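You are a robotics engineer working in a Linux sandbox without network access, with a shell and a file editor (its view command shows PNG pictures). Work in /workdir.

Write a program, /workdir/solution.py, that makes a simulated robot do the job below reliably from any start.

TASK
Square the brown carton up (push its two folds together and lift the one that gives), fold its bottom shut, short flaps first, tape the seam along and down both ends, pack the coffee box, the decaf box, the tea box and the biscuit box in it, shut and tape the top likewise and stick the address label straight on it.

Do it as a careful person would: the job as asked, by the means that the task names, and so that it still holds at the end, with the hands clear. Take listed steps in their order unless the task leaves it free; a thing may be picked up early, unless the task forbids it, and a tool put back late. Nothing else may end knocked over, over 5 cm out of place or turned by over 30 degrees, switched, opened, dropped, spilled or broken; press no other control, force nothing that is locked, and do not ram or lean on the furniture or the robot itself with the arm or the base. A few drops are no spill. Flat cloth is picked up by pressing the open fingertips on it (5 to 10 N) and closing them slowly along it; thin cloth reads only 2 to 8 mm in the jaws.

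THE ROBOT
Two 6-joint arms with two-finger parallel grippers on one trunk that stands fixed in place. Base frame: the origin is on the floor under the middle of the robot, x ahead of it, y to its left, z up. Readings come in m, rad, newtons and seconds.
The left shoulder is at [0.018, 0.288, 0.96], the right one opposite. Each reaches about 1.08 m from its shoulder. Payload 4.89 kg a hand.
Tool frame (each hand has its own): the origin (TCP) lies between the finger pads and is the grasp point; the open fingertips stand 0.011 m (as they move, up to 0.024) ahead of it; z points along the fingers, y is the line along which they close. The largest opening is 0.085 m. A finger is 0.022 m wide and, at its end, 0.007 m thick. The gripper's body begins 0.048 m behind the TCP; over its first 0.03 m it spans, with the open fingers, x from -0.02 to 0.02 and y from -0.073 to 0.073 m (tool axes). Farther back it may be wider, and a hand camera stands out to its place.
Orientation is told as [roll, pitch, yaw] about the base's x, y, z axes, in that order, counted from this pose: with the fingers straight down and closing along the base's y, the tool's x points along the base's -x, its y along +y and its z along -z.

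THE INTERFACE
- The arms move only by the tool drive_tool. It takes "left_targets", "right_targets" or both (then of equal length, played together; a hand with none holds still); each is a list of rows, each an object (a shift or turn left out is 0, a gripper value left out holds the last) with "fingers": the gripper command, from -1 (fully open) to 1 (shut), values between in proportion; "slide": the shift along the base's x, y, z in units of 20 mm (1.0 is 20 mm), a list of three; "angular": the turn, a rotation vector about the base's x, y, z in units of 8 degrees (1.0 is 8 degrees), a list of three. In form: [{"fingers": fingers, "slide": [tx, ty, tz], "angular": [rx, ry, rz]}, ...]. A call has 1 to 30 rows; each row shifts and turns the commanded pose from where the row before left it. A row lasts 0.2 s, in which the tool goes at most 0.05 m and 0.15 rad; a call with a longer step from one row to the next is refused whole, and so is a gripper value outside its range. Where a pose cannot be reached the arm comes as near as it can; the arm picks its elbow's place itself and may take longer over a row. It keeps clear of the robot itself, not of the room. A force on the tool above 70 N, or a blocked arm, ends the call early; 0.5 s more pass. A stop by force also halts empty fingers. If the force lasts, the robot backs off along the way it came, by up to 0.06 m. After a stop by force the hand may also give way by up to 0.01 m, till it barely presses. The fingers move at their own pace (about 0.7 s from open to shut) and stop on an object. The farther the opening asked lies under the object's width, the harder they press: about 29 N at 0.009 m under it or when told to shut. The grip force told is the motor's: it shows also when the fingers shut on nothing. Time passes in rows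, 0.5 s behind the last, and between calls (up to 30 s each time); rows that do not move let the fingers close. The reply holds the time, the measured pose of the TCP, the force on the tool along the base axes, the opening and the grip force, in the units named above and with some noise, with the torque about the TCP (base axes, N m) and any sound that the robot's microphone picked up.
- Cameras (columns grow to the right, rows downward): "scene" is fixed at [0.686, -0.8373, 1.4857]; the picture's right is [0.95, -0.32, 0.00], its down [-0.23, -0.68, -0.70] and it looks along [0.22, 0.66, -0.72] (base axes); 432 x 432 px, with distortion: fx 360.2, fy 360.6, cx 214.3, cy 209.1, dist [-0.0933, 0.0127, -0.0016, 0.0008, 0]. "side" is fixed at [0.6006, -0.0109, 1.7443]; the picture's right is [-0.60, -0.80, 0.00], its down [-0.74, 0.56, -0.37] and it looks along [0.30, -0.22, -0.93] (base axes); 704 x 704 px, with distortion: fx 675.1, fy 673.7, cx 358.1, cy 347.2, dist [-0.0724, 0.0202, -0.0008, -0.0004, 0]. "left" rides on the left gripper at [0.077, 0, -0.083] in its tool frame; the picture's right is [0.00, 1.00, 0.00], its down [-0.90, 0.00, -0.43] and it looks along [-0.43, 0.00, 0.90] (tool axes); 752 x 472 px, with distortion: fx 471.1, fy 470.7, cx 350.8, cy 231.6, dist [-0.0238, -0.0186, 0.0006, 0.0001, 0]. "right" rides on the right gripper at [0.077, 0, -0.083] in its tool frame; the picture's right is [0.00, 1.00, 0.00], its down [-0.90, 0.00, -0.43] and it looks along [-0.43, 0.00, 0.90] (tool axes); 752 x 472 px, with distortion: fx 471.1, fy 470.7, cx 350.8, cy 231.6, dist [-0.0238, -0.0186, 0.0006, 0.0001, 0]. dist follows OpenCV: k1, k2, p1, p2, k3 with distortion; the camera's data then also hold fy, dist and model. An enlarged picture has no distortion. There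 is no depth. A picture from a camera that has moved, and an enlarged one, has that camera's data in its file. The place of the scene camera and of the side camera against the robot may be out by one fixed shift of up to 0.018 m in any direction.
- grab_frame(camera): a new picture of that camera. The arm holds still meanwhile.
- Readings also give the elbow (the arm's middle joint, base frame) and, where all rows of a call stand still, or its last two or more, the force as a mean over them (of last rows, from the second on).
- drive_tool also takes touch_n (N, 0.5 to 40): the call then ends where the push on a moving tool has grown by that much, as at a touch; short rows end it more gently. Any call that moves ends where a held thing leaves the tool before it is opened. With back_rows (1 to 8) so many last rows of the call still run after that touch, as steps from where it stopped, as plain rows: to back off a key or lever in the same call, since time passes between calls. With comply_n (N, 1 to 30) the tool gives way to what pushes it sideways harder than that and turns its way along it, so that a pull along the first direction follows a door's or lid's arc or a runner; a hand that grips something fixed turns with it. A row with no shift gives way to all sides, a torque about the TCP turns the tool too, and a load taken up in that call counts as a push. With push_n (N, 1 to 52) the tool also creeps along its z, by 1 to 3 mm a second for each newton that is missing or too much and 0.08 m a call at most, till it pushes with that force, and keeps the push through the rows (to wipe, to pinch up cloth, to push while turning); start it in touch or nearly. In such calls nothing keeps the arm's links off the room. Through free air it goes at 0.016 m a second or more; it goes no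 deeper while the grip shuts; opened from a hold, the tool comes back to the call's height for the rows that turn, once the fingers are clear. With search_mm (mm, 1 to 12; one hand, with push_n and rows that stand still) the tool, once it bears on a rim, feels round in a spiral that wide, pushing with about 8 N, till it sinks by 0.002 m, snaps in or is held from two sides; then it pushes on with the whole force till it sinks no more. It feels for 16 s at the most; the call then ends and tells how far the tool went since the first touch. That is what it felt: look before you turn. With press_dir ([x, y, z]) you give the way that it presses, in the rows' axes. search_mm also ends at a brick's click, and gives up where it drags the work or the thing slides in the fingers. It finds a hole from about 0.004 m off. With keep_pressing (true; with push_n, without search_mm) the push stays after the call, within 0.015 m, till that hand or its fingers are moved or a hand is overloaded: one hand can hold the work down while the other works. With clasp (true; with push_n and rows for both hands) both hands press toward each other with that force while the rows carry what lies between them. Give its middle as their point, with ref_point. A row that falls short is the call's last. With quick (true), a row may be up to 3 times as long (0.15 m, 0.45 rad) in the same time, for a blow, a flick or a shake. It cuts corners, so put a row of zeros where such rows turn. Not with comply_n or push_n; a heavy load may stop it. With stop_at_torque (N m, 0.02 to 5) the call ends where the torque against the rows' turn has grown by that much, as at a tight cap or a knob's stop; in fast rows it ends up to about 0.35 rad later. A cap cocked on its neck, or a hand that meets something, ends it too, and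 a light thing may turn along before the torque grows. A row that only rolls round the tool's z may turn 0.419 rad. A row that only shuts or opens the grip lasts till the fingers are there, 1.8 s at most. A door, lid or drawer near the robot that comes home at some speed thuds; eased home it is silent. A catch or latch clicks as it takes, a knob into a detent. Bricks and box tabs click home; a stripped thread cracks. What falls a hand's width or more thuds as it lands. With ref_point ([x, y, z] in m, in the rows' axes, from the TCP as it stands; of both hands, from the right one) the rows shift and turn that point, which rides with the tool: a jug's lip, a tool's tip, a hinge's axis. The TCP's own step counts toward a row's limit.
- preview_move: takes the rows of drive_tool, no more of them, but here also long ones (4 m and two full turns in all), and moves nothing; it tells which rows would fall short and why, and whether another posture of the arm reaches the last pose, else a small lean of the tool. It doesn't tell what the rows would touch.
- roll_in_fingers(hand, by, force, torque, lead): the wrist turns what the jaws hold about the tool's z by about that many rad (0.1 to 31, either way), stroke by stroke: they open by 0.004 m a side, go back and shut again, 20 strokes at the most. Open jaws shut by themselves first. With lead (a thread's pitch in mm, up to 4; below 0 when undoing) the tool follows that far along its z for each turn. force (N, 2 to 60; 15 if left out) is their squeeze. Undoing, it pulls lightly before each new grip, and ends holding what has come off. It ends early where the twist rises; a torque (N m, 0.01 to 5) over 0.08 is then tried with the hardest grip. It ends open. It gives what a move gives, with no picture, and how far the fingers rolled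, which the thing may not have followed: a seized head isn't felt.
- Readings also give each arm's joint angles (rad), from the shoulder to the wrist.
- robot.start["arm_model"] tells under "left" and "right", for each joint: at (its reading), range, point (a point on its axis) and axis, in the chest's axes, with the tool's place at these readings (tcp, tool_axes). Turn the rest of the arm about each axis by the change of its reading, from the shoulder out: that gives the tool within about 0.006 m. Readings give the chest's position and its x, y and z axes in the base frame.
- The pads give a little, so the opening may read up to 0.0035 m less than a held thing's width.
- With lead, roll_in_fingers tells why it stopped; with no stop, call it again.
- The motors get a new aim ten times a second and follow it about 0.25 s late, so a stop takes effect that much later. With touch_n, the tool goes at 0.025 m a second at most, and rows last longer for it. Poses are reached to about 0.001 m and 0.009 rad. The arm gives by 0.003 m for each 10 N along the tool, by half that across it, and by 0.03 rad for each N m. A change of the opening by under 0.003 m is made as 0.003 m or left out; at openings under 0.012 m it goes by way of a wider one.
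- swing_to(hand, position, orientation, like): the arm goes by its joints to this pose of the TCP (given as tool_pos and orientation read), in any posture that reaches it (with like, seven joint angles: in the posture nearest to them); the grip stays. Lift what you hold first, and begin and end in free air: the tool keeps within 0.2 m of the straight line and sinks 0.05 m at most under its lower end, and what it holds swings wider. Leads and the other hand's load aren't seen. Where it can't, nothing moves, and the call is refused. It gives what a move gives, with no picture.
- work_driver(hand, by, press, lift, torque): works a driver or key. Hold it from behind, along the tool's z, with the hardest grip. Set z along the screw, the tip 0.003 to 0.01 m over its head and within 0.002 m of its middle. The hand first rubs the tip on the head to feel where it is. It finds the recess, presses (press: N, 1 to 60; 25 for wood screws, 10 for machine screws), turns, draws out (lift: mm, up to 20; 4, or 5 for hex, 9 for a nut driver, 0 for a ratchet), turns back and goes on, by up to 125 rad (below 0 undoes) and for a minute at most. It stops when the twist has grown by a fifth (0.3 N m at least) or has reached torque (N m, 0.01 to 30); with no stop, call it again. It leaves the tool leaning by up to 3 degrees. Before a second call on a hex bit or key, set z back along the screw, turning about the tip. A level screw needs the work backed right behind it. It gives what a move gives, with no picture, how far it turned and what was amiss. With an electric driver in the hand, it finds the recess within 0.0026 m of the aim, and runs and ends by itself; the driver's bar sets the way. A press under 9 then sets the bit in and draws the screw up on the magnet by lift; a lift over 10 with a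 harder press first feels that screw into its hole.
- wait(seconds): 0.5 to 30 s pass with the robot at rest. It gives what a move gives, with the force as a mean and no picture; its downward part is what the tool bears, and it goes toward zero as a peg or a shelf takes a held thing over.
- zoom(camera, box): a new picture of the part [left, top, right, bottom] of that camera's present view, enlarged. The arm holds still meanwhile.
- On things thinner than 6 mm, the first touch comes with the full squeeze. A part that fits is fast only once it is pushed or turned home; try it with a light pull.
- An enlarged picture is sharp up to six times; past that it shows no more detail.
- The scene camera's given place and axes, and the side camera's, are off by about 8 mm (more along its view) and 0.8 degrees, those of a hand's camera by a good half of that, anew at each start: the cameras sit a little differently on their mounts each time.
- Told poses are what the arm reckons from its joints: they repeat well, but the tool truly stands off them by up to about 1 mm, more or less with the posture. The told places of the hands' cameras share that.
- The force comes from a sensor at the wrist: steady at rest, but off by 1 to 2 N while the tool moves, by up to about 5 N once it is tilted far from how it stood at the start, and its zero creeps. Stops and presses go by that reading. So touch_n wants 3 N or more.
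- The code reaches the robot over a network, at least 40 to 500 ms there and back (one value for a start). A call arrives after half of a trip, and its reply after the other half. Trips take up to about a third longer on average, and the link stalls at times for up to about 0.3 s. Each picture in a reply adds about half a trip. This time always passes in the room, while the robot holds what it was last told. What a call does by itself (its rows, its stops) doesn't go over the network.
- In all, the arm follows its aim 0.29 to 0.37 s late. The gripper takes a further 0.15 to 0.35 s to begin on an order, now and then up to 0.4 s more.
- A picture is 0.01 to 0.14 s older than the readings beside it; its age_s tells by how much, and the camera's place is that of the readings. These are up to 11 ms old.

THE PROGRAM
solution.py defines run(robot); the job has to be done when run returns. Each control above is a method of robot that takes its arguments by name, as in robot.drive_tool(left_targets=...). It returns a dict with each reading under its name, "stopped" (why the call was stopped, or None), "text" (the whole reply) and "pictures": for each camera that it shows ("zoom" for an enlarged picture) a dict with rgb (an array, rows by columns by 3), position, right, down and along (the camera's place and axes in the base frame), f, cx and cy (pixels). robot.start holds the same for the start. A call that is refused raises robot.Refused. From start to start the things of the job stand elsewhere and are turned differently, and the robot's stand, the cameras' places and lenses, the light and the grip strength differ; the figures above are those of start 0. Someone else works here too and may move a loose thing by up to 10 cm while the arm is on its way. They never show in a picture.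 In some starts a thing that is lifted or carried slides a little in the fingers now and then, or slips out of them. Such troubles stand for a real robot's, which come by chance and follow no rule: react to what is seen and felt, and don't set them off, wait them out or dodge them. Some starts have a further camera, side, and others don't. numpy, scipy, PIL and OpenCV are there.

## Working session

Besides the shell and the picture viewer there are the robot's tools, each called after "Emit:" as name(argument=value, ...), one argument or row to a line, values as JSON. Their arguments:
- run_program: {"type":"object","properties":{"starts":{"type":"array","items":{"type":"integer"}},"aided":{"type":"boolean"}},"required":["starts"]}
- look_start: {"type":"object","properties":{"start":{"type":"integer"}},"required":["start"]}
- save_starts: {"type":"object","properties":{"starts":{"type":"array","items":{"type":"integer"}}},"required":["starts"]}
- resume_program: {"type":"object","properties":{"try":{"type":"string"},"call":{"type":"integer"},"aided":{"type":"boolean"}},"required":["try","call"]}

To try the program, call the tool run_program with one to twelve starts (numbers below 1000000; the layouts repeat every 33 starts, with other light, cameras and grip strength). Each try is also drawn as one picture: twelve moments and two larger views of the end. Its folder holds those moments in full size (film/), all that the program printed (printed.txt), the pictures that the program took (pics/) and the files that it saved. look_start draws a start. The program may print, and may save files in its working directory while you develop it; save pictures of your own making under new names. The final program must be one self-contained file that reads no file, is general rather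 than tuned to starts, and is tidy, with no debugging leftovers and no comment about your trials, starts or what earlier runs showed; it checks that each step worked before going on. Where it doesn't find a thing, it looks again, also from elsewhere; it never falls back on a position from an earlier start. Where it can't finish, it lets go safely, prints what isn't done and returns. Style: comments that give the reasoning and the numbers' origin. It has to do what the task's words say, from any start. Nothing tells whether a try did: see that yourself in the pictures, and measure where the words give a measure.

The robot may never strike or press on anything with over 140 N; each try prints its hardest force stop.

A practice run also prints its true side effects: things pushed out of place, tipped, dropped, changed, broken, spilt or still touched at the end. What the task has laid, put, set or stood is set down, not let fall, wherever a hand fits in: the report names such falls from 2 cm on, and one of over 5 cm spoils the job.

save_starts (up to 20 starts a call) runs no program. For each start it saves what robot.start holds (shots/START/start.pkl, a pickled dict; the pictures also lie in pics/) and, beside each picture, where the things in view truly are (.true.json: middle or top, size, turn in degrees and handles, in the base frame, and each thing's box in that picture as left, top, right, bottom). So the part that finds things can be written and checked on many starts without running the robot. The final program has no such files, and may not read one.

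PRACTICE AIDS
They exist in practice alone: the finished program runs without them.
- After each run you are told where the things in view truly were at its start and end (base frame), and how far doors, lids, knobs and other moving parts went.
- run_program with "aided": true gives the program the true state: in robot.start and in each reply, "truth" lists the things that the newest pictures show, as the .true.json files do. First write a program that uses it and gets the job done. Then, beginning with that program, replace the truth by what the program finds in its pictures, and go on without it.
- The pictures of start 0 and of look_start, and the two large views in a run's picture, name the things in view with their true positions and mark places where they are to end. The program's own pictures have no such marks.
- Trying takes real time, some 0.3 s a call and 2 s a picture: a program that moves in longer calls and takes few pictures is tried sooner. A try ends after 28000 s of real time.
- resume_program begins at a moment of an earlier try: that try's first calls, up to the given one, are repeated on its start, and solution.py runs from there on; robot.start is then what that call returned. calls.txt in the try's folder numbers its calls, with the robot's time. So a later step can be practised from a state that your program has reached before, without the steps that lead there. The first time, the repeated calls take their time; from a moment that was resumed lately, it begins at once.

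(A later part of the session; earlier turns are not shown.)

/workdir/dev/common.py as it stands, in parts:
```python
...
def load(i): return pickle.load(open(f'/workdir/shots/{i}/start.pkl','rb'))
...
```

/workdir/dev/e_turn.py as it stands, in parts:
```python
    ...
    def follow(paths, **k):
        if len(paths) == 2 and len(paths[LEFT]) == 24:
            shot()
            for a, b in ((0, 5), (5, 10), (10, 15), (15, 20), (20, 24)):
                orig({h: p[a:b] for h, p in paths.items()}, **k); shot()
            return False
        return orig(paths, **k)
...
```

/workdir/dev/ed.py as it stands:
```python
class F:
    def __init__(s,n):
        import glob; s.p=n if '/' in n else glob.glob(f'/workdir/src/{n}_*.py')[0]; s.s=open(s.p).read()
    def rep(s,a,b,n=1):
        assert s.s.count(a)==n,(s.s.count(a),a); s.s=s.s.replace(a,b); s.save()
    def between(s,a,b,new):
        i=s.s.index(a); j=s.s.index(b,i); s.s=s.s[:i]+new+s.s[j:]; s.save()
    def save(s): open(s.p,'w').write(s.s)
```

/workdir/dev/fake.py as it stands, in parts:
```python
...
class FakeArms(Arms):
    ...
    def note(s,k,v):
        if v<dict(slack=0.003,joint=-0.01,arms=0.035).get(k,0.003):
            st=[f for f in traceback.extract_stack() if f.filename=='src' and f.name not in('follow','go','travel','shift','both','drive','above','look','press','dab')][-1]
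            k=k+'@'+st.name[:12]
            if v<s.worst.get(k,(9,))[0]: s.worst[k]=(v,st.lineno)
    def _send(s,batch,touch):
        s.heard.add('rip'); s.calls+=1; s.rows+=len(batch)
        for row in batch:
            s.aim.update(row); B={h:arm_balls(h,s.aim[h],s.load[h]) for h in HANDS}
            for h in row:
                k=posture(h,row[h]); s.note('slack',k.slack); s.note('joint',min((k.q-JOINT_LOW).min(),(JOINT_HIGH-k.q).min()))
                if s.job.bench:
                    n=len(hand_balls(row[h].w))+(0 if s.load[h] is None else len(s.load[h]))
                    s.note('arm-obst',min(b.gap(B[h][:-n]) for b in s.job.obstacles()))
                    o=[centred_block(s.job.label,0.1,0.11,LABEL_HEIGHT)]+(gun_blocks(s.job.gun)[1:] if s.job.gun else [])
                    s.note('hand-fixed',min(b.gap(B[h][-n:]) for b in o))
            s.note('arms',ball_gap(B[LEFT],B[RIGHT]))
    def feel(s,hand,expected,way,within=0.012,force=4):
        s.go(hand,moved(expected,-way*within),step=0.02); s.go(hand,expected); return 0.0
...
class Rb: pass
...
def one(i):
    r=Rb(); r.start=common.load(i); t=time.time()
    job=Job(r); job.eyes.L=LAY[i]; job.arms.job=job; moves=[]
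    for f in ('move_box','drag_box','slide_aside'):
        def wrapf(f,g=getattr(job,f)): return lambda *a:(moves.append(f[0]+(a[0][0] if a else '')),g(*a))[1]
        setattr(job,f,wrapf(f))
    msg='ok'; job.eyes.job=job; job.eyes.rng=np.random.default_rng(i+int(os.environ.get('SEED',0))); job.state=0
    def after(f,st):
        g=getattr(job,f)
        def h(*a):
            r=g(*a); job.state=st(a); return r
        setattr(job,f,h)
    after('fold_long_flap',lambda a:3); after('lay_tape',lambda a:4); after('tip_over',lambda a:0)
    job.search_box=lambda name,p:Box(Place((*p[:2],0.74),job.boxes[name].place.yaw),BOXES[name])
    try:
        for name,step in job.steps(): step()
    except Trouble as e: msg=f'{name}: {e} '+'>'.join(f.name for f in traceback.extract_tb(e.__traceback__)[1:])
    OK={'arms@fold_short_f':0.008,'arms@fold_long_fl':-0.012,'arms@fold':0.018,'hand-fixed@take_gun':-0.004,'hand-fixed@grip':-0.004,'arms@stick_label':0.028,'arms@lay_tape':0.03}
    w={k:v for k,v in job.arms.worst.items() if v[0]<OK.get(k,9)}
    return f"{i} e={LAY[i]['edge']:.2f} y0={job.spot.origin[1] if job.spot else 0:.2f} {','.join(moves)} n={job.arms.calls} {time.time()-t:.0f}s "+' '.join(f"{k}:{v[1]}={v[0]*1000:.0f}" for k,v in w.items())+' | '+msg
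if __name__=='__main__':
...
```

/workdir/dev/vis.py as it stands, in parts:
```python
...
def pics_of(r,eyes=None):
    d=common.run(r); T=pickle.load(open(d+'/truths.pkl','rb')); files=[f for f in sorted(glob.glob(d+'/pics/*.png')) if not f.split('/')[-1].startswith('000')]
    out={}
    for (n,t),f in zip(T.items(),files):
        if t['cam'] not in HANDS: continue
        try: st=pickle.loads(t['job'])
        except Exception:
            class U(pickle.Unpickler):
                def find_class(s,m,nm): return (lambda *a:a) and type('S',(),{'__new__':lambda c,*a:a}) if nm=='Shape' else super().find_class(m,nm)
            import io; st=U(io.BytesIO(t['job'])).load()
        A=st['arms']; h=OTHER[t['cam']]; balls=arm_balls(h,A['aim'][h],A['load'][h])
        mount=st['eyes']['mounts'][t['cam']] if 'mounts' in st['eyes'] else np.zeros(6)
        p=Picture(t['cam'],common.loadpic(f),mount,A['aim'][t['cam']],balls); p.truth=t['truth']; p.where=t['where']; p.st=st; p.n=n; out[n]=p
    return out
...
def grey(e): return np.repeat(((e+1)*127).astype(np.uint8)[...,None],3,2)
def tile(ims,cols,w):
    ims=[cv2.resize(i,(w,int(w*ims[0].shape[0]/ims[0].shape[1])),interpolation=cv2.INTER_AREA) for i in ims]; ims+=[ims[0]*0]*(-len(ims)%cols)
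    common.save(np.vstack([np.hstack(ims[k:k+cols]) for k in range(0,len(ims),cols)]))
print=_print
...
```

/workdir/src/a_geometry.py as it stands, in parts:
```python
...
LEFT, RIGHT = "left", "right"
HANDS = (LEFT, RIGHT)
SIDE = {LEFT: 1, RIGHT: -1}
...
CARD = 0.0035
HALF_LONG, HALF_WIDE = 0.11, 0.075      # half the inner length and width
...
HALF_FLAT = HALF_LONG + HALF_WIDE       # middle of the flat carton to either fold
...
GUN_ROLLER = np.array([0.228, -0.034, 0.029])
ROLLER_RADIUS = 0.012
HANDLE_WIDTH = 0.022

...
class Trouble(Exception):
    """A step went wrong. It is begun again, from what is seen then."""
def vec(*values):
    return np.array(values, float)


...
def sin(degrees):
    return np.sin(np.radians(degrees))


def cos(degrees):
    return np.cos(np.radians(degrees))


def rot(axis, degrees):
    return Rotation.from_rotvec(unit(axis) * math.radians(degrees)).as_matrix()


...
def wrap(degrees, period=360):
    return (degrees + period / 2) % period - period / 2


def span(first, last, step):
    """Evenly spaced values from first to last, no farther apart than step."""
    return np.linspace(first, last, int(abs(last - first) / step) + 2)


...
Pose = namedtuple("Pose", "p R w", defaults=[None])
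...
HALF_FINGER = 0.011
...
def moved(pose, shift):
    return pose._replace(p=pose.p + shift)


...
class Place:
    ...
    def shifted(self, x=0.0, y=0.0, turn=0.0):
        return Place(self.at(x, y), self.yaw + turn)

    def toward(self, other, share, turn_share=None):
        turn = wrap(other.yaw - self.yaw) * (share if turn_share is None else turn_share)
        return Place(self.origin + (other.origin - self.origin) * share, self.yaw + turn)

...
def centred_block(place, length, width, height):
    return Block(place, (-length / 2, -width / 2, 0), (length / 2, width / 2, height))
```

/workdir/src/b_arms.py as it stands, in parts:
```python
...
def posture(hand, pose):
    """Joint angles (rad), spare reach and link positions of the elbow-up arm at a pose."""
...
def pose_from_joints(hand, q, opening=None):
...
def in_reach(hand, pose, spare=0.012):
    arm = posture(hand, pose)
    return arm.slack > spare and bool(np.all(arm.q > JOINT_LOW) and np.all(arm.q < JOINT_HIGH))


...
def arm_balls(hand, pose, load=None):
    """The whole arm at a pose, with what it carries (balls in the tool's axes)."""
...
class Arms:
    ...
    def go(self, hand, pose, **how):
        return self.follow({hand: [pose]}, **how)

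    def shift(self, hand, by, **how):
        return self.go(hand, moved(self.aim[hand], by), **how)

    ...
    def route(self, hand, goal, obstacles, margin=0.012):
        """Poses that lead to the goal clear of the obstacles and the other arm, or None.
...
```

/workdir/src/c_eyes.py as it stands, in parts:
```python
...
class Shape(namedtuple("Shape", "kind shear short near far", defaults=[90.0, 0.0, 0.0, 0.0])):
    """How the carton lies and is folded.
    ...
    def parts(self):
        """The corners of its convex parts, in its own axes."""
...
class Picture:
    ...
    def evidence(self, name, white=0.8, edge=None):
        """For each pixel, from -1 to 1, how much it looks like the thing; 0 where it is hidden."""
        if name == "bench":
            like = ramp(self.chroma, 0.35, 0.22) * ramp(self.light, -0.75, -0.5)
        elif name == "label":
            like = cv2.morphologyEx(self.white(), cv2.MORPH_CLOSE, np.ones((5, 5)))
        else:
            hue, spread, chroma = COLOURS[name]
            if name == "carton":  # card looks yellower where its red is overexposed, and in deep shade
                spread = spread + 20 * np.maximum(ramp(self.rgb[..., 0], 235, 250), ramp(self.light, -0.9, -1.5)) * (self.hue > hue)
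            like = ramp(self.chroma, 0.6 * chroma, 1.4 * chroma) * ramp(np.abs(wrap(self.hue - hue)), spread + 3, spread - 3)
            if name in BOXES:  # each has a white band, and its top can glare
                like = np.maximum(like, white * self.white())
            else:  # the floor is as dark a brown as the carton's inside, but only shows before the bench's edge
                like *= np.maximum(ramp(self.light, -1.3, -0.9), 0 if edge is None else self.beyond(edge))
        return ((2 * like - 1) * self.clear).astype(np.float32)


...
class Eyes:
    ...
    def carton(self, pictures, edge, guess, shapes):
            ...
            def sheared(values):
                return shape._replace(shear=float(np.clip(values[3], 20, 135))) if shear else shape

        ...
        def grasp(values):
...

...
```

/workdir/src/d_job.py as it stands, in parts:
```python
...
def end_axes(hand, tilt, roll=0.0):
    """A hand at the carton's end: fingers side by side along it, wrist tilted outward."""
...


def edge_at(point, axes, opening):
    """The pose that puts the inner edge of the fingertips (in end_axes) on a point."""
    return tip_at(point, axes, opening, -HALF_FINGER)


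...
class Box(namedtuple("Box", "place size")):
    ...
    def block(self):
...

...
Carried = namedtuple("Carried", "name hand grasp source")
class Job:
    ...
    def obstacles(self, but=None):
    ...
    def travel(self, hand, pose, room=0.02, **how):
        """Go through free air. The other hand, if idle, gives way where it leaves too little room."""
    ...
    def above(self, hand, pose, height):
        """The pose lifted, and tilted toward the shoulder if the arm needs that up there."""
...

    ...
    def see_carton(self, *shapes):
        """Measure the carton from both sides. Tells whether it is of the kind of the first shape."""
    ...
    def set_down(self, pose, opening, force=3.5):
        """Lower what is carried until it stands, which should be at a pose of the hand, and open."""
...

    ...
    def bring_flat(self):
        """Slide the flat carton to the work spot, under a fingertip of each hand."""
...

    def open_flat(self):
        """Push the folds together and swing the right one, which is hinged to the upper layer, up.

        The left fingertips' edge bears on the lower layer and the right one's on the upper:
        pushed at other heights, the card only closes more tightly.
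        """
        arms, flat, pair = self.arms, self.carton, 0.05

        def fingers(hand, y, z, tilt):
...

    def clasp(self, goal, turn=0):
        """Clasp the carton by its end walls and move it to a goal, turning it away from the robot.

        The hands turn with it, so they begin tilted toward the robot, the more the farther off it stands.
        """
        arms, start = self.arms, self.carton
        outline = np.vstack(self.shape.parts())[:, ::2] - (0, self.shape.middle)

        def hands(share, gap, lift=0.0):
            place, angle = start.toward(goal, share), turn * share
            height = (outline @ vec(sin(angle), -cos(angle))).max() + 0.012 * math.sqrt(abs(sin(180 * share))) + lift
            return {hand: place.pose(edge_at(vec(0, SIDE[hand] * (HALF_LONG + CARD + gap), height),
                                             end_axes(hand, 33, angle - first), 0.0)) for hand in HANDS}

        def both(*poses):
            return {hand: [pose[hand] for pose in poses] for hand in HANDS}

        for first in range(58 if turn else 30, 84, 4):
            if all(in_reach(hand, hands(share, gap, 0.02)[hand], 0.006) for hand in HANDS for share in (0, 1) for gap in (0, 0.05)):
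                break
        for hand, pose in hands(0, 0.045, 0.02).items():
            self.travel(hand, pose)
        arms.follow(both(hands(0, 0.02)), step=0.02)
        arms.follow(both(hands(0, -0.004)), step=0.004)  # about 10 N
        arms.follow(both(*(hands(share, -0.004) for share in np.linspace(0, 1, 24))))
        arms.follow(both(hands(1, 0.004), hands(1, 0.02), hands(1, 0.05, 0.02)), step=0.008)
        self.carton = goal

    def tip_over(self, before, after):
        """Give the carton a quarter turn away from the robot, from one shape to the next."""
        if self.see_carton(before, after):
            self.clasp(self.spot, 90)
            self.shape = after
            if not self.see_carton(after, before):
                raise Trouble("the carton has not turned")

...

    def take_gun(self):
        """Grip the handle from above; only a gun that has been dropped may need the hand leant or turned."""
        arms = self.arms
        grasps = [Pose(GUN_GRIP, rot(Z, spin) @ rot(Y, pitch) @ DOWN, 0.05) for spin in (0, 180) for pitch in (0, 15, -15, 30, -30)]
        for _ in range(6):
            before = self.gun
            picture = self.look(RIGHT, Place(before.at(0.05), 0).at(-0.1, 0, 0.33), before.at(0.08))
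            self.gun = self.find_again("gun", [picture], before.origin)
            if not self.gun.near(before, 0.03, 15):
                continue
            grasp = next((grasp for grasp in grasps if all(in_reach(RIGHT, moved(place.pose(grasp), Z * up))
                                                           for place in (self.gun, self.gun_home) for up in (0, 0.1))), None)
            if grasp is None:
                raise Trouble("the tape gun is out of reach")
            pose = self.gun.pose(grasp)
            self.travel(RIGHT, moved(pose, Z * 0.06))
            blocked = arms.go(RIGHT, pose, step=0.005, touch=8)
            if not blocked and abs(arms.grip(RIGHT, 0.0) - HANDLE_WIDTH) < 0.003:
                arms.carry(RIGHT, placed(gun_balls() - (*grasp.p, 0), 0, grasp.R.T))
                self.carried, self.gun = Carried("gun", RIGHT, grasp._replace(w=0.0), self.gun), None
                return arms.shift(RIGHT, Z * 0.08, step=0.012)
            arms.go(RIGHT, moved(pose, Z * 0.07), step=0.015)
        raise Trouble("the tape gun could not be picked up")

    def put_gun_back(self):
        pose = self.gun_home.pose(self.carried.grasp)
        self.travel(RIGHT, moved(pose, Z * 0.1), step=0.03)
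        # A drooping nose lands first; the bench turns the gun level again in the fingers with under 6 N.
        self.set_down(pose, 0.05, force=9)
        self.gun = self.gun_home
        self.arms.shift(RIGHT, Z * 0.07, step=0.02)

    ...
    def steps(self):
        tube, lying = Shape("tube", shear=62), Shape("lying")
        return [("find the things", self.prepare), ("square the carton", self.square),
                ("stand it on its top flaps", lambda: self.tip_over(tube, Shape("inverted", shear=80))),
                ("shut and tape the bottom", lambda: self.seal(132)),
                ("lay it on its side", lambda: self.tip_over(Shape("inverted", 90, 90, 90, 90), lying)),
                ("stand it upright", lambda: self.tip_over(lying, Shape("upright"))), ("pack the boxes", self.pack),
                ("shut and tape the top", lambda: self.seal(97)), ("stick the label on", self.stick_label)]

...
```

View /workdir/m.png

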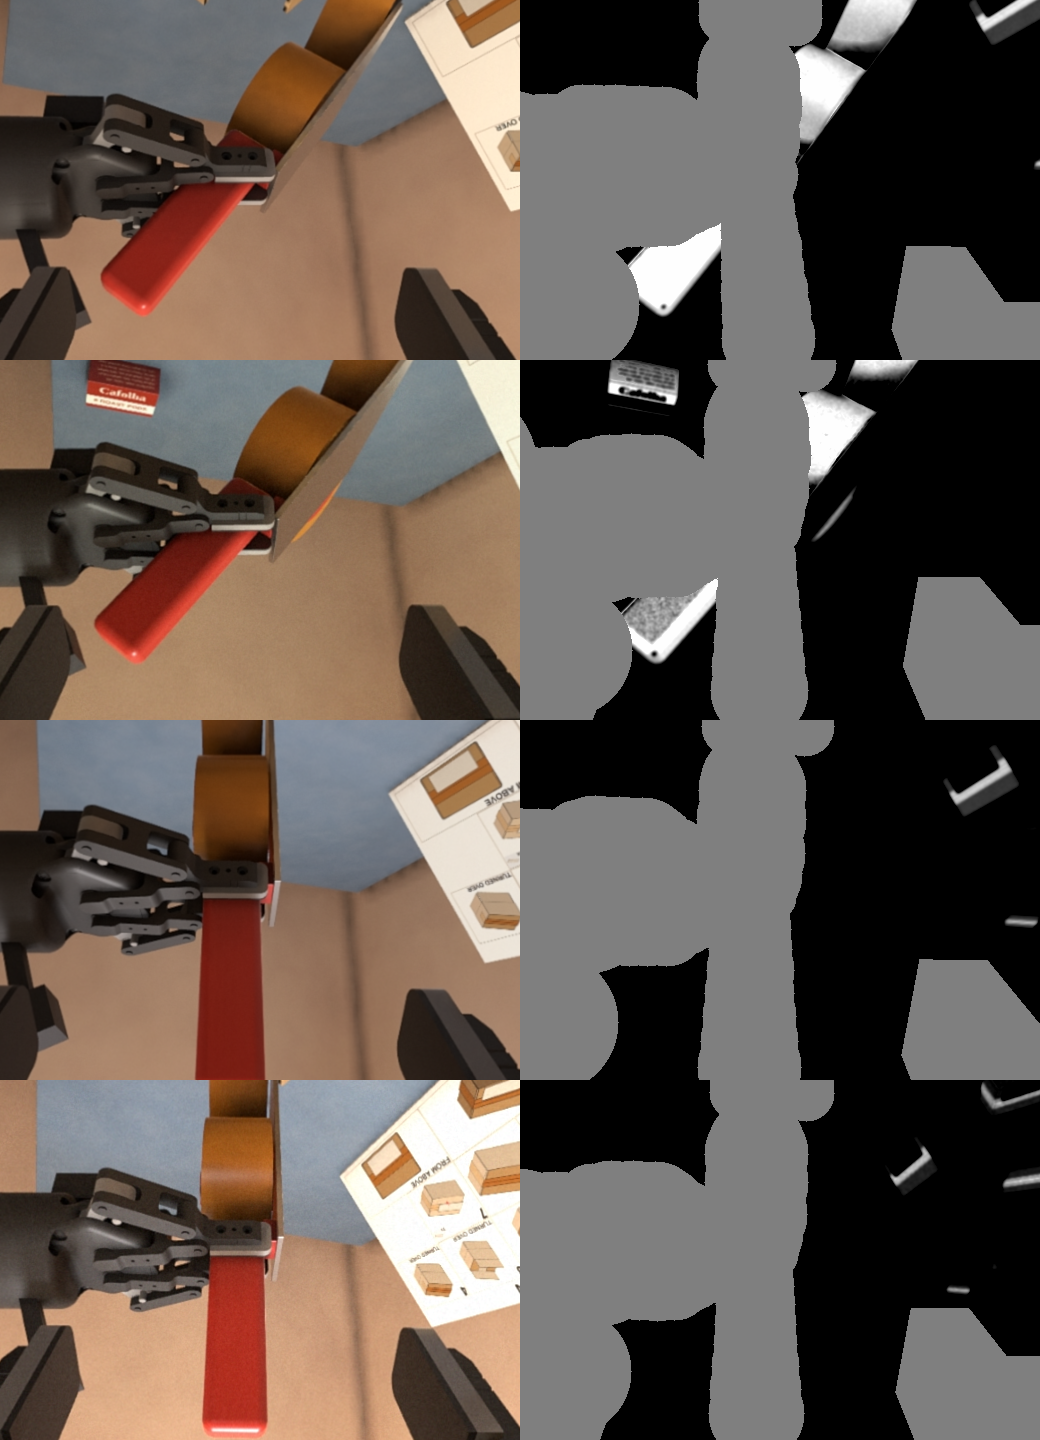

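```bash
cd /workdir && sed -i "s/balls=arm_balls(h,A\['aim'\]\[h\],A\['load'\]\[h\])/balls=arm_balls(h,A['aim'][h])/" dev/vis.py
cat > /tmp/g.py <<'E'
exec(open('dev/vis.py').read())
ims=[]
for r,k in (('044_start33',0),('044_start45',4),('044_start34',1)):
    P=[p for p in pics_of(r).values() if 'see_gun' in p.where]; p=P[k]
    ims+=[p.rgb[:,150:600],grey(p.evidence('gun and tape'))[:,150:600],grey(p.evidence('gun'))[:,150:600]]
    for nm,(y,x) in dict(handle=(330,350),roll=(125,350),wall=(330,450),bench=(70,250)).items(): print(r,nm,p.rgb[y,x],round(p.hue[y,x]),p.chroma[y,x].round(2),p.light[y,x].round(2))
tile(ims,3,360)
E
python3 /tmp/g.py
```

```text
044_start33 handle [119  31  20] -27 1.87 -1.08
044_start33 roll [108  57  17] 13 1.73 -0.97
044_start33 wall [142 108  85] -3 0.63 -0.25
044_start33 bench [126 137 150] -172 0.02 -0.04
044_start45 handle [124  29  18] -29 1.94 -1.03
044_start45 roll [117  64  16] 16 1.81 -0.88
044_start45 wall [161 128  95] -1 0.59 -0.08
044_start45 bench [100  51  42] -31 1.02 -0.78
044_start34 handle [111  26  16] -29 1.83 -1.0
044_start34 roll [112  60  17] 15 1.67 -0.8
044_start34 wall [148 108  80] -4 0.58 -0.07
044_start34 bench [110 111 113] -126 0.02 -0.07
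```

View /workdir/m.png

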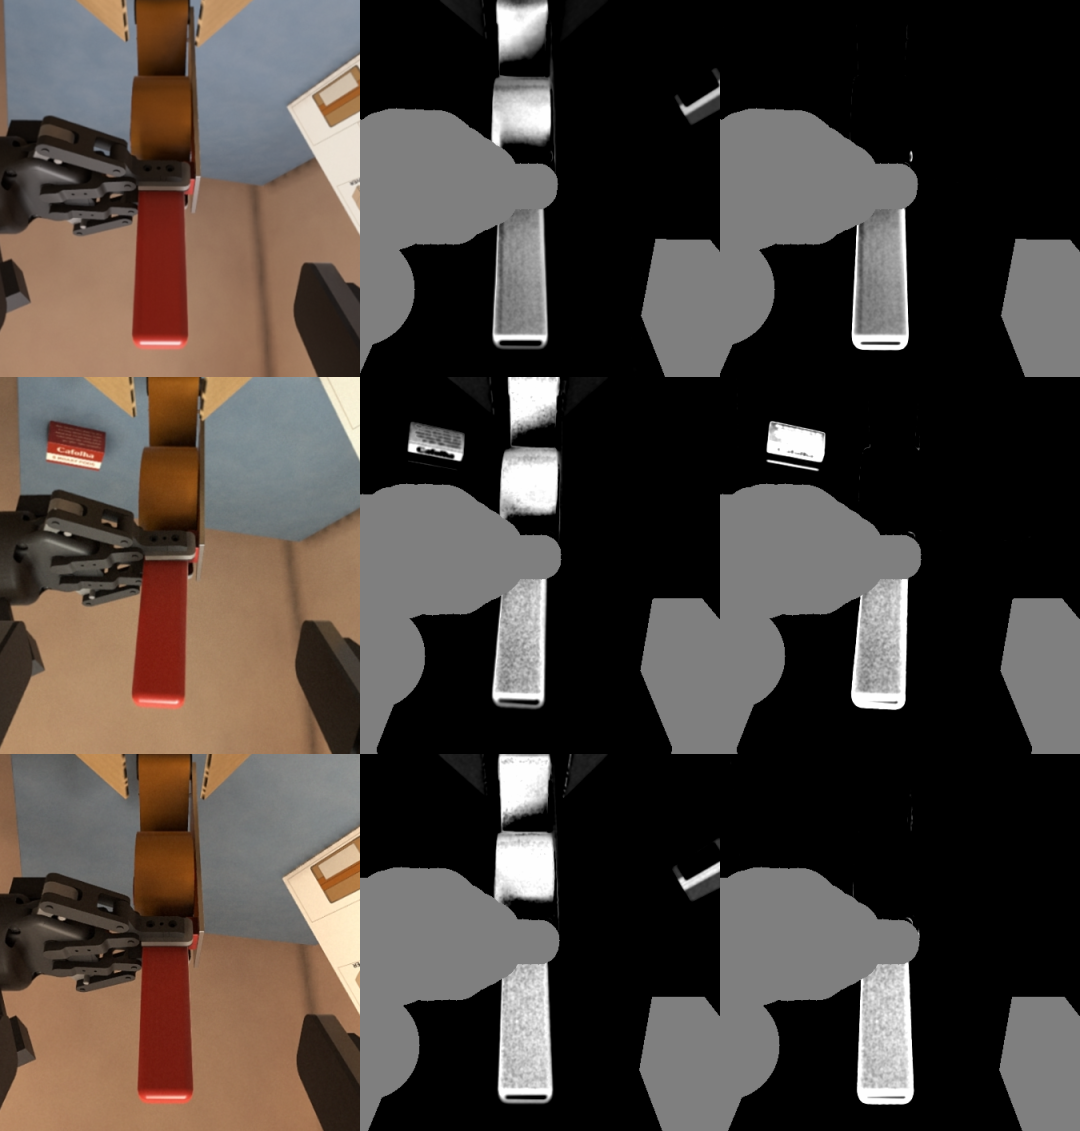

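```bash
cd /workdir && cp -r src src_v2 && python3 - <<'E'
exec(open('dev/ed.py').read())
c=F('c'); d=F('d'); a=F('a')
c.rep('''            else:  # the floor is as dark a brown as the carton's inside, but only shows before the bench's edge
''','''            elif name == "carton":  # the floor is as dark a brown as its inside, but only shows before the bench's edge
''')
c.rep("np.clip(values[3], 20, 135)","np.clip(values[3], 10, 135)")
d.between("    def open_flat(self):","    def clasp(",'''    def open_up(self):
        """Push the folds together and swing the right one, which is hinged to the upper layer, up.

        The left fingertips' edge bears on the lower layer and the right one's on the upper:
        pushed at other heights, the flat card only closes more tightly.
        """
        arms, place, pair = self.arms, self.carton, 0.05
        is_flat = self.shape.kind == "flat"
        first, gap = (13, 0.008) if is_flat else (self.shape.shear, 0.005)
        fold = gap + HALF_LONG + HALF_WIDE * (1 if is_flat else cos(first))

        def fingers(hand, y, z, tilt):
            return place.pose(edge_at(vec(0, y, z), end_axes(hand, tilt), pair))

        def backstop(y, tilt):  # the fingers' outer corners stay on the bench as they tilt
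            return fingers(LEFT, y, 2 * HALF_FINGER * sin(tilt) + sag[LEFT] - 0.0003, tilt)

        def swung(angle, radius):
            return fingers(RIGHT, fold + 0.003 - 2 * HALF_LONG - radius * cos(angle), CARD + radius * sin(angle),
                           np.interp(angle, [80, 110], [12, 0]))

        sag, tilts = {}, {LEFT: 8, RIGHT: 12} if is_flat else {LEFT: 8}
        beside = {hand: fingers(hand, SIDE[hand] * fold, 2 * HALF_FINGER * sin(tilt), tilt) for hand, tilt in tilts.items()}
        for hand in beside:
            self.travel(hand, self.above(hand, beside[hand], 0.07))
        for hand in beside:
            lower = arms.feel(hand, beside[hand], -Z, within=0.02)
            if lower is None or lower < -0.003:  # it stands on the card: the carton has been moved
                return arms.follow({h: [moved(arms.aim[h], Z * 0.06)] for h in beside})
            sag[hand] = -lower
        arms.go(LEFT, backstop(fold, 8), step=0.003)
        if is_flat:
            right = fold - 2 * HALF_FLAT
            arms.feel(RIGHT, fingers(RIGHT, right, 0.0095 + sag[RIGHT], 12), place.axes[:, 1], 2 * gap + 0.002, 5)
            self.shape = Shape("tube", shear=first)
            # A lift of 12 mm takes the layers past their dead point; about 18 N then opens them.
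            arms.go(RIGHT, fingers(RIGHT, right + 0.005, 0.0095 + sag[RIGHT], 12), step=0.003)
            arms.go(RIGHT, fingers(RIGHT, right + 0.006, 0.0215, 12), step=0.004)
            arms.follow({LEFT: [backstop(fold - 0.005, 8)], RIGHT: [fingers(RIGHT, right + 0.011, 0.0215, 12)]}, step=0.001)
            arms.follow({LEFT: [backstop(fold, 8)], RIGHT: [fingers(RIGHT, right + 0.006, 0.0265, 12)]}, step=0.001)
        else:
            self.travel(RIGHT, swung(first, 0.19))
            arms.go(RIGHT, swung(first, 0.1465), step=0.005)
        # A radius 3 mm short keeps the edge in the fold. At 7 mm short it presses with 15 N, and the
        # bench's friction then holds the 2.5 N of the creases when the left hand has to make way.
        angles = span(first, 96, 4)
        arms.follow({LEFT: [backstop(fold + np.interp(a, [40, 96], [0.002, 0.006]), np.interp(a, [40, 75, 96], [8, 19, 30]))
                            for a in angles], RIGHT: [swung(a, np.interp(a, [65, 88], [0.1465, 0.143])) for a in angles]})
        arms.pressing[RIGHT] = arms.aim[RIGHT]
        away = moved(arms.aim[LEFT], place.axes @ vec(0, 0.01, 0.01))
        arms.follow({LEFT: [away, moved(away, place.axes @ vec(0, 0.02, 0.06)), moved(away, place.axes @ vec(0, 0.14, 0.2))]})
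        # The creases spring back by half, so the walls are taken well past square.
        arms.follow({RIGHT: [swung(a, np.interp(a, [100, 115], [0.143, 0.145])) for a in span(96, 124, 4)]
                     + [swung(a, np.interp(a, [64, 100], [0.15, 0.145])) for a in span(120, 64, 6)]})
        arms.shift(RIGHT, place.axes @ vec(0, -0.03, 0.04))
        self.carton, self.shape = place.shifted(y=fold - HALF_LONG - HALF_WIDE * cos(62)), Shape("tube", shear=62)

    def square(self):
        """Open the carton and stand it on its top flaps."""
        shapes = {Shape("flat"), Shape("tube", shear=62), Shape("inverted", shear=80)}
        for _ in range(6):
            if self.shape.kind != "flat":
                self.see_carton(self.shape, *shapes - {self.shape})
            if self.shape.kind == "inverted":
                return
            if self.shape.kind == "flat":
                self.bring_flat()
                self.open_up()
            elif self.shape.shear < 54:  # the fingers would slide off walls so slanted, and squash it
                self.clear([centred_block(self.carton, 0.28, 0.5, 0.1)])
                self.open_up()
            else:
                self.clasp(self.spot, 90)
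                self.shape = Shape("inverted", shear=80)
        raise Trouble("the carton does not open")

''')
d.between("        arms, start = self.arms, self.carton\n        outline","    def tip_over(",'''        arms, start, squared = self.arms, self.carton, self.shape._replace(shear=90)
        outline = np.vstack(squared.parts())[:, ::2] - (0, squared.middle)
        low, clear = self.shape.middle - squared.middle, 0.02  # a sheared carton squares up in the clasp

        def hands(share, gap, lift):
            place, angle = start.toward(goal, share), turn * share
            height = (outline @ vec(sin(angle), -cos(angle))).max() + lift
            return {hand: place.pose(edge_at(vec(0, SIDE[hand] * (HALF_LONG + CARD + gap), height),
                                             end_axes(hand, 33, angle - first), 0.0)) for hand in HANDS}

        def drive(*poses, **how):
            arms.follow({hand: [pose[hand] for pose in poses] for hand in HANDS}, **how)

        for first in range(58 if turn else 30, 84, 4):
            if all(in_reach(hand, hands(share, gap, clear)[hand], 0.006) for hand in HANDS for share in (0, 1) for gap in (0, 0.05)):
                break
        for hand, pose in hands(0, 0.045, low + clear).items():
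            self.travel(hand, pose)
        drive(hands(0, 0.02, low), step=0.02)
        drive(hands(0, -0.004, low), hands(0, -0.004, clear), step=0.005)  # about 12 N
        # It is turned clear of the bench: scraping on that, it would twist back between the fingertips.
        drive(*(hands(share, -0.004, clear) for share in np.linspace(0, 1, 24)))
        drive(hands(1, -0.004, 0), hands(1, 0.004, 0), hands(1, 0.02, 0), hands(1, 0.05, clear), step=0.006)
        self.carton = goal

''')
d.rep('''        tube, lying = Shape("tube", shear=62), Shape("lying")
        return [("find the things", self.prepare), ("square the carton", self.square),
                ("stand it on its top flaps", lambda: self.tip_over(tube, Shape("inverted", shear=80))),
''','''        lying = Shape("lying")
        return [("find the things", self.prepare), ("square the carton", self.square),
''')
a.rep("ROLLER_RADIUS = 0.012\n","GUN_NOSE = np.array([0.228, -0.044, 0.0])  # where it bears on the bench when it is rolled to that side\nROLLER_RADIUS = 0.012\n")
d.rep('''    def take_gun(self):
''','''    def rolled_up(self, place, grasp):
        """Poses that roll the gripped gun up on the edge of its nose, as far as there is room.

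        Lifted level, it would turn in a weak grip under its own weight, which lies 70 mm ahead
        of the fingers. Rolled by 55 degrees, it bears mostly on one of the jaws instead.
        """
        around = self.obstacles(but="gun")
        for roll, yaw in itertools.product((55, 45, 35), (0, -15, -30, -45, 15, 30)):
            turns = [rot(Z, yaw * share) @ rot(X, roll * share) for share in np.linspace(0, 1, 12)]
            path = [place.pose(Pose(GUN_NOSE + turn @ (grasp.p - GUN_NOSE), turn @ grasp.R, 0.0)) for turn in turns]
            if all(in_reach(RIGHT, pose) and min(block.gap(arm_balls(RIGHT, pose)) for block in around) > 0.005
                   for pose in (*path[5:], moved(path[-1], Z * 0.06))):
                return path
        return [place.pose(grasp)]

    def take_gun(self):
''')
d.rep('''                self.carried, self.gun = Carried("gun", RIGHT, grasp._replace(w=0.0), self.gun), None
                return arms.shift(RIGHT, Z * 0.08, step=0.012)
''','''                self.carried, self.gun = Carried("gun", RIGHT, grasp._replace(w=0.0), self.gun), None
                path = self.rolled_up(self.carried.source, self.carried.grasp)
                return arms.follow({RIGHT: path + [moved(path[-1], Z * 0.06)]}, step=0.012)
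''')
d.rep('''        pose = self.gun_home.pose(self.carried.grasp)
        self.travel(RIGHT, moved(pose, Z * 0.1), step=0.03)
        # A drooping nose lands first; the bench turns the gun level again in the fingers with under 6 N.
        self.set_down(pose, 0.05, force=9)
''','''        path = self.rolled_up(self.gun_home, self.carried.grasp)[::-1]
        self.travel(RIGHT, moved(path[0], Z * 0.06), step=0.03)
        self.arms.follow({RIGHT: [moved(pose, Z * 0.01) for pose in path]}, step=0.012)
        # A drooping nose lands first; the bench turns the gun level again in the fingers with under 6 N.
        self.set_down(path[-1], 0.05, force=9)
''')
f=F('/workdir/dev/fake.py')
f.rep("after('tip_over',lambda a:0)","after('tip_over',lambda a:0)\n    ru=job.rolled_up\n    def rolled(*a):\n        r=ru(*a); moves.append('g%.0f/%.0f'%(np.degrees(np.arccos(-r[-1].R[2,2])),wrap(np.degrees(np.arctan2(-r[-1].R[1,0],-r[-1].R[0,0]))-a[0].yaw))) if not any(m[0]=='g' for m in moves) else 0; return r\n    job.rolled_up=rolled")
f.rep("            s.note('arms',","            if s.job.carried and s.job.carried.name=='gun' and s.aim[RIGHT].p[2]>0.85: s.level=max(getattr(s,'level',0),-s.aim[RIGHT].R[2,2])\n            s.note('arms',")
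f.rep("n={job.arms.calls}","lv={getattr(job.arms,'level',0):.2f} n={job.arms.calls}")
E
NOISE=0.003 TILT=3 python3 dev/fake.py
```

```text
0 e=0.64 y0=-0.12 mc,mt,mb,g55/0,s lv=0.92 n=329 13s arms@lay_tape:1625=18 | ok
1 e=0.48 y0=-0.16 g55/0 lv=0.89 n=230 7s arms@lay_tape:1625=18 | shut and tape the top: no free way for the right hand to [ 0.61 -0.32  0.98] <lambda>>seal>h>lay_tape>travel
2 e=0.58 y0=-0.19 mb,g55/0 lv=0.89 n=239 8s arms@lay_tape:1625=18 | shut and tape the top: no free way for the right hand to [ 0.71 -0.35  0.98] <lambda>>seal>h>lay_tape>travel
3 e=0.49 y0=-0.18 mt,g55/0 lv=0.90 n=300 9s arms@lay_tape:1625=18 | ok
4 e=0.60 y0=-0.16 mc,md,g55/0,mb lv=0.90 n=319 10s arms@lay_tape:1625=18 | ok
5 e=0.53 y0=-0.09 mt,md,g55/0 lv=0.89 n=247 8s arms@lay_tape:1625=18 | shut and tape the top: no free way for the right hand to [ 0.67 -0.25  0.98] <lambda>>seal>h>lay_tape>travel
6 e=0.63 y0=-0.13 mc,g55/0,md,dd,md lv=0.90 n=313 8s arms@lay_tape:1625=18 | ok
7 e=0.58 y0=-0.18 mc,md,dd,md,g55/-15,mt lv=0.92 n=267 10s arms@lay_tape:1625=18 | shut and tape the top: no free way for the right hand to [ 0.71 -0.34  0.98] <lambda>>seal>h>lay_tape>travel
8 e=0.60 y0=-0.17 mt,g55/0 lv=0.90 n=241 9s arms@lay_tape:1625=18 | shut and tape the top: no free way for the right hand to [ 0.73 -0.33  0.98] <lambda>>seal>h>lay_tape>travel
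9 e=0.59 y0=-0.16 mc,g55/0 lv=0.89 n=240 9s arms@lay_tape:1625=18 | shut and tape the top: no free way for the right hand to [ 0.72 -0.32  0.98] <lambda>>seal>h>lay_tape>travel
10 e=0.54 y0=-0.19 g55/0 lv=0.90 n=231 8s arms@lay_tape:1625=18 | shut and tape the top: no free way for the right hand to [ 0.67 -0.35  0.98] <lambda>>seal>h>lay_tape>travel
11 e=0.58 y0=-0.19 mc,mb,g55/0 lv=0.91 n=250 10s arms@lay_tape:1625=18 | shut and tape the top: no free way for the right hand to [ 0.71 -0.35  0.98] <lambda>>seal>h>lay_tape>travel
12 e=0.60 y0=-0.08 mc,g55/0 lv=0.88 n=239 9s arm-obst@bring_flat:1283=-6 arms@lay_tape:1625=18 | shut and tape the top: no free way for the right hand to [ 0.73 -0.24  0.98] <lambda>>seal>h>lay_tape>travel
13 e=0.64 y0=-0.12 mc,mt,g55/-15,mc lv=0.81 n=260 11s arms@lay_tape:1625=18 | shut and tape the top: no free way for the right hand to [ 0.77 -0.28  0.98] <lambda>>seal>h>lay_tape>travel
14 e=0.58 y0=-0.18 mc,g55/0,mt lv=0.90 n=308 9s arms@lay_tape:1625=18 | ok
15 e=0.60 y0=-0.17 mc,g55/-45,mb,db lv=0.91 n=304 10s arms@lay_tape:1625=18 | ok
16 e=0.53 y0=-0.20 g55/0 lv=0.89 n=226 8s arms@lay_tape:1625=18 | shut and tape the top: no free way for the right hand to [ 0.66 -0.36  0.98] <lambda>>seal>h>lay_tape>travel
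17 e=0.64 y0=-0.12 mc,g55/0 lv=0.90 n=239 9s arms@lay_tape:1625=18 | shut and tape the top: no free way for the right hand to [ 0.77 -0.28  0.98] <lambda>>seal>h>lay_tape>travel
18 e=0.53 y0=-0.15 mc,mt,g55/0,mb lv=0.85 n=318 10s arm-obst@bring_flat:1283=-43 arms@lay_tape:1625=18 | ok
19 e=0.64 y0=-0.13 mc,g55/-15 lv=0.85 n=239 10s arms@lay_tape:1625=18 | shut and tape the top: no free way for the right hand to [ 0.77 -0.29  0.98] <lambda>>seal>h>lay_tape>travel
20 e=0.59 y0=-0.12 mc,g55/0 lv=0.89 n=297 10s arms@lay_tape:1625=18 | ok
21 e=0.64 y0=-0.12 mc,md,g55/0,mt lv=0.90 n=262 11s arms@lay_tape:1625=18 | shut and tape the top: no free way for the right hand to [ 0.78 -0.28  0.98] <lambda>>seal>h>lay_tape>travel
22 e=0.56 y0=-0.08 mt,g55/-30 lv=0.71 n=239 9s arms@lay_tape:1625=18 | shut and tape the top: no free way for the right hand to [ 0.69 -0.24  0.98] <lambda>>seal>h>lay_tape>travel
23 e=0.58 y0=-0.18 mc,mt,g55/0 lv=0.94 n=312 12s arms@lay_tape:1625=18 | ok
24 e=0.51 y0=-0.20 mt,g55/0 lv=0.90 n=238 9s arms@lay_tape:1625=18 | shut and tape the top: no free way for the right hand to [ 0.64 -0.36  0.98] <lambda>>seal>h>lay_tape>travel
25 e=0.58 y0=-0.19 mc,g55/0,mt lv=0.91 n=309 9s arms@lay_tape:1625=18 | ok
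26 e=0.49 y0=-0.20 mc,md,g55/0,mb lv=0.90 n=328 11s arms@lay_tape:1625=18 | ok
27 e=0.53 y0=-0.12 mc,g55/0 lv=0.93 n=242 9s arms@lay_tape:1625=18 | shut and tape the top: no free way for the right hand to [ 0.66 -0.28  0.98] <lambda>>seal>h>lay_tape>travel
28 e=0.60 y0=-0.14 md,g55/0,s lv=0.90 n=304 9s arms@lay_tape:1625=18 | ok
29 e=0.69 y0=-0.07 mc,mt,mb,md,g55/-30,s lv=0.74 n=340 15s arms@see_carton:1037=34 arms@lay_tape:1625=17 | ok
30 e=0.53 y0=-0.20 mc,g55/0 lv=0.89 n=242 8s arms@lay_tape:1625=18 | shut and tape the top: no free way for the right hand to [ 0.66 -0.36  0.98] <lambda>>seal>h>lay_tape>travel
31 e=0.55 y0=-0.12 mc,md,g55/0,mt lv=0.91 n=261 9s arms@lay_tape:1625=18 | shut and tape the top: no free way for the right hand to [ 0.68 -0.28  0.98] <lambda>>seal>h>lay_tape>travel
32 e=0.64 y0=-0.13 md,mb,g55/-15,mc lv=0.84 n=258 11s arms@lay_tape:1625=18 | shut and tape the top: no free way for the right hand to [ 0.77 -0.29  0.98] <lambda>>seal>h>lay_tape>travel
```

```bash
cd /workdir && cat src/[a-d]_*.py | sed -n '1625p;1283p'; cat > /tmp/p.py <<'E'
import sys; sys.argv=['x']; exec(open('/workdir/dev/fake.py').read().split("if __name__")[0])
np.set_printoptions(precision=2,suppress=True,linewidth=200)
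orig=Job.travel
def travel(s,hand,pose,**k):
    if s.carried and s.carried.name=='gun' and hand==RIGHT:
        print('from',s.arms.aim[hand].p,posture(hand,s.arms.aim[hand]).q,'to',pose.p,posture(hand,pose).q)
        path=s.arms.route(hand,pose,s.obstacles())
        if path:
            for p in path[::max(1,len(path)//12)]: print('   ',p.p,'z',p.R[:,2],'nose',-p.R[:,0],posture(hand,p).q)
    orig(s,hand,pose,**k)
Job.travel=travel
print(one(10))
E
python3 /tmp/p.py
```

```text
                self.travel(hand, moved(paths[hand][0], Z * 0.05))
            drive(roller(y, 0, 0, 28, 8))
from [ 0.76 -0.62  0.85] [-0.69  0.97  0.97  1.2   0.89 -0.96] to [ 0.67 -0.36  1.05] [-0.39  0.55  2.25  4.37  0.88  2.91]
    [ 0.76 -0.62  0.88] z [-0.    0.82 -0.57] nose [ 1.  0. -0.] [-0.69  0.95  0.94  1.15  0.89 -0.96]
    [ 0.71 -0.61  0.91] z [ 0.    0.82 -0.57] nose [ 1. -0. -0.] [-0.72  0.8   1.13  1.18  0.91 -0.99]
    [ 0.64 -0.59  0.9 ] z [ 0.    0.82 -0.57] nose [ 1. -0. -0.] [-0.76  0.65  1.42  1.29  0.93 -1.03]
    [ 0.66 -0.59  0.88] z [ 0.07  0.74 -0.67] nose [ 0.98 -0.17 -0.1 ] [-0.73  0.64  1.48  1.53  0.93 -0.71]
    [ 0.69 -0.59  0.86] z [ 0.15  0.66 -0.74] nose [ 0.92 -0.37 -0.15] [-0.7   0.63  1.55  1.78  0.93 -0.4 ]
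    [ 0.71 -0.58  0.85] z [ 0.24  0.58 -0.78] nose [ 0.81 -0.56 -0.16] [-0.67  0.62  1.62  2.03  0.92 -0.08]
    [ 0.74 -0.57  0.85] z [ 0.35  0.5  -0.79] nose [ 0.67 -0.73 -0.17] [-0.64  0.62  1.68  2.27  0.92  0.23]
    [ 0.75 -0.56  0.86] z [ 0.46  0.43 -0.78] nose [ 0.49 -0.85 -0.18] [-0.61  0.61  1.75  2.52  0.91  0.55]
    [ 0.77 -0.55  0.87] z [ 0.56  0.36 -0.74] nose [ 0.31 -0.93 -0.22] [-0.58  0.6   1.82  2.76  0.91  0.86]
    [ 0.77 -0.53  0.89] z [ 0.67  0.31 -0.68] nose [ 0.14 -0.94 -0.3 ] [-0.55  0.59  1.88  3.01  0.9   1.18]
    [ 0.77 -0.5   0.92] z [ 0.76  0.28 -0.59] nose [ 0.01 -0.91 -0.41] [-0.53  0.58  1.95  3.26  0.9   1.5 ]
    [ 0.77 -0.48  0.95] z [ 0.84  0.26 -0.48] nose [-0.07 -0.83 -0.56] [-0.5   0.58  2.01  3.5   0.9   1.81]
    [ 0.75 -0.45  0.98] z [ 0.9   0.25 -0.35] nose [-0.09 -0.7  -0.71] [-0.47  0.57  2.08  3.75  0.89  2.13]
    [ 0.72 -0.41  1.01] z [ 0.94  0.26 -0.22] nose [-0.05 -0.53 -0.85] [-0.44  0.56  2.15  4.    0.89  2.44]
    [ 0.69 -0.38  1.04] z [ 0.96  0.28 -0.07] nose [ 0.02 -0.33 -0.95] [-0.41  0.55  2.21  4.24  0.88  2.76]
from [ 0.61 -0.17  1.17] [0.13 0.22 2.23 4.02 1.4  2.79] to [ 0.76 -0.62  0.85] [-0.69  0.97  0.97  1.2   0.89 -0.96]
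    [ 0.63 -0.18  1.16] z [ 0.96  0.28 -0.05] nose [ 0.07 -0.4  -0.91] [0.11 0.22 2.21 3.96 1.39 2.71]
    [ 0.68 -0.21  1.12] z [ 0.94  0.25 -0.24] nose [-0.01 -0.66 -0.75] [0.04 0.25 2.14 3.72 1.35 2.39]
    [ 0.72 -0.25  1.08] z [ 0.88  0.22 -0.41] nose [-0.04 -0.85 -0.53] [-0.04  0.29  2.07  3.49  1.32  2.08]
    [ 0.75 -0.29  1.04] z [ 0.8   0.2  -0.57] nose [ 0.01 -0.95 -0.32] [-0.11  0.32  2.    3.25  1.28  1.76]
    [ 0.76 -0.33  1.  ] z [ 0.69  0.2  -0.7 ] nose [ 0.14 -0.98 -0.15] [-0.19  0.35  1.92  3.01  1.24  1.44]
    [ 0.76 -0.38  0.97] z [ 0.56  0.23 -0.8 ] nose [ 0.31 -0.95 -0.06] [-0.26  0.38  1.85  2.78  1.2   1.12]
    [ 0.76 -0.42  0.95] z [ 0.43  0.28 -0.86] nose [ 0.49 -0.87 -0.03] [-0.33  0.41  1.78  2.54  1.16  0.8 ]
    [ 0.74 -0.46  0.93] z [ 0.3   0.35 -0.89] nose [ 0.66 -0.74 -0.07] [-0.41  0.45  1.71  2.3   1.12  0.48]
    [ 0.73 -0.49  0.92] z [ 0.18  0.43 -0.88] nose [ 0.8  -0.58 -0.12] [-0.48  0.48  1.64  2.07  1.08  0.17]
    [ 0.7  -0.52  0.92] z [ 0.09  0.54 -0.84] nose [ 0.9  -0.41 -0.16] [-0.56  0.51  1.56  1.83  1.04 -0.15]
    [ 0.68 -0.55  0.92] z [ 0.03  0.64 -0.76] nose [ 0.96 -0.23 -0.15] [-0.63  0.54  1.49  1.6   1.   -0.47]
    [ 0.66 -0.57  0.94] z [-0.    0.75 -0.66] nose [ 0.99 -0.08 -0.09] [-0.7   0.57  1.42  1.36  0.96 -0.79]
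    [ 0.66 -0.6   0.96] z [ 0.    0.82 -0.57] nose [ 1. -0. -0.] [-0.75  0.64  1.29  1.16  0.93 -1.02]
    [ 0.72 -0.62  0.96] z [ 0.    0.82 -0.57] nose [ 1. -0. -0.] [-0.71  0.81  1.    1.06  0.9  -0.98]
    [ 0.76 -0.62  0.9 ] z [-0.    0.82 -0.57] nose [ 1.  0. -0.] [-0.69  0.93  0.91  1.1   0.89 -0.96]
from [ 0.76 -0.62  0.85] [-0.69  0.97  0.97  1.2   0.89 -0.96] to [ 0.67 -0.36  0.98] [-0.39  0.75  2.22  4.55  0.88  2.91]
10 e=0.54 y0=-0.20 g55/0 lv=0.89 n=232 9s arms@lay_tape:1625=9 | shut and tape the top: no free way for the right hand to [ 0.67 -0.36  0.98] <lambda>>seal>h>lay_tape>travel>travel
```

```bash
cd /workdir && cat src/[a-d]_*.py | grep -n "drive(roller(y, 0, 0, 28, 8))"; cat > /tmp/p.py <<'E'
import sys; sys.argv=['x']; exec(open('/workdir/dev/fake.py').read().split("if __name__")[0])
np.set_printoptions(precision=3,suppress=True,linewidth=200)
orig=Job.travel
def travel(s,hand,pose,**k):
    if s.carried and s.carried.name=='gun' and hand==RIGHT and s.shape.kind=='upright' and pose.p[2]>.9:
        a=s.arms; q0,q1=posture(hand,a.aim[hand]).q,posture(hand,pose).q; O=s.obstacles()
        for t in np.linspace(0,1,9):
            p=pose_from_joints(hand,q0+(q1-q0)*t,0.022); b=arm_balls(hand,p,a.load[hand]); print(p.p,np.array([o.gap(b) for o in O]))
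        for h in (0.95,1.01,1.07,1.15,1.23): print(h,[ (in_reach(hand,Pose(vec(*x.p[:2],h),x.R)),posture(hand,Pose(vec(*x.p[:2],h),x.R)).q) for x in (a.aim[hand],pose)])
    orig(s,hand,pose,**k)
Job.travel=travel
print(one(10))
E
python3 /tmp/p.py
```

```text
1625:            drive(roller(y, 0, 0, 28, 8))
[ 0.755 -0.621  0.855] [ 0.049  0.279  0.539 -0.012]
[ 0.789 -0.615  0.811] [-0.017  0.257  0.54  -0.027]
[ 0.817 -0.603  0.789] [-0.034  0.23   0.518 -0.018]
[ 0.835 -0.583  0.786] [-0.033  0.201  0.466 -0.022]
[ 0.84  -0.554  0.803] [-0.032  0.173  0.422 -0.005]
[ 0.828 -0.516  0.834] [-0.033  0.147  0.388  0.03 ]
[ 0.797 -0.469  0.878] [-0.027  0.117  0.375  0.08 ]
[ 0.744 -0.417  0.929] [-0.     0.07   0.391  0.141]
[ 0.671 -0.362  0.983] [0.048 0.036 0.349 0.205]
0.95 [(True, array([-0.69 ,  0.892,  0.861,  1.015,  0.887, -0.963])), (True, array([-0.393,  0.851,  2.201,  4.623,  0.881,  2.915]))]
1.01 [(True, array([-0.69 ,  0.87 ,  0.748,  0.88 ,  0.887, -0.963])), (True, array([-0.393,  0.676,  2.237,  4.484,  0.881,  2.915]))]
1.07 [(True, array([-0.69 ,  0.877,  0.581,  0.72 ,  0.887, -0.963])), (True, array([-0.393,  0.505,  2.246,  4.321,  0.881,  2.915]))]
1.15 [(False, array([-0.69 ,  1.066,  0.   ,  0.328,  0.887, -0.963])), (True, array([-0.393,  0.296,  2.216,  4.083,  0.881,  2.915]))]
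1.23 [(False, array([-0.69 ,  0.984,  0.   ,  0.247,  0.887, -0.963])), (True, array([-0.393,  0.129,  2.14 ,  3.839,  0.881,  2.915]))]
10 e=0.54 y0=-0.20 g55/0 lv=0.89 n=232 7s arms@lay_tape:1625=9 | shut and tape the top: no free way for the right hand to [ 0.67 -0.36  0.98] <lambda>>seal>h>lay_tape>travel>travel
```

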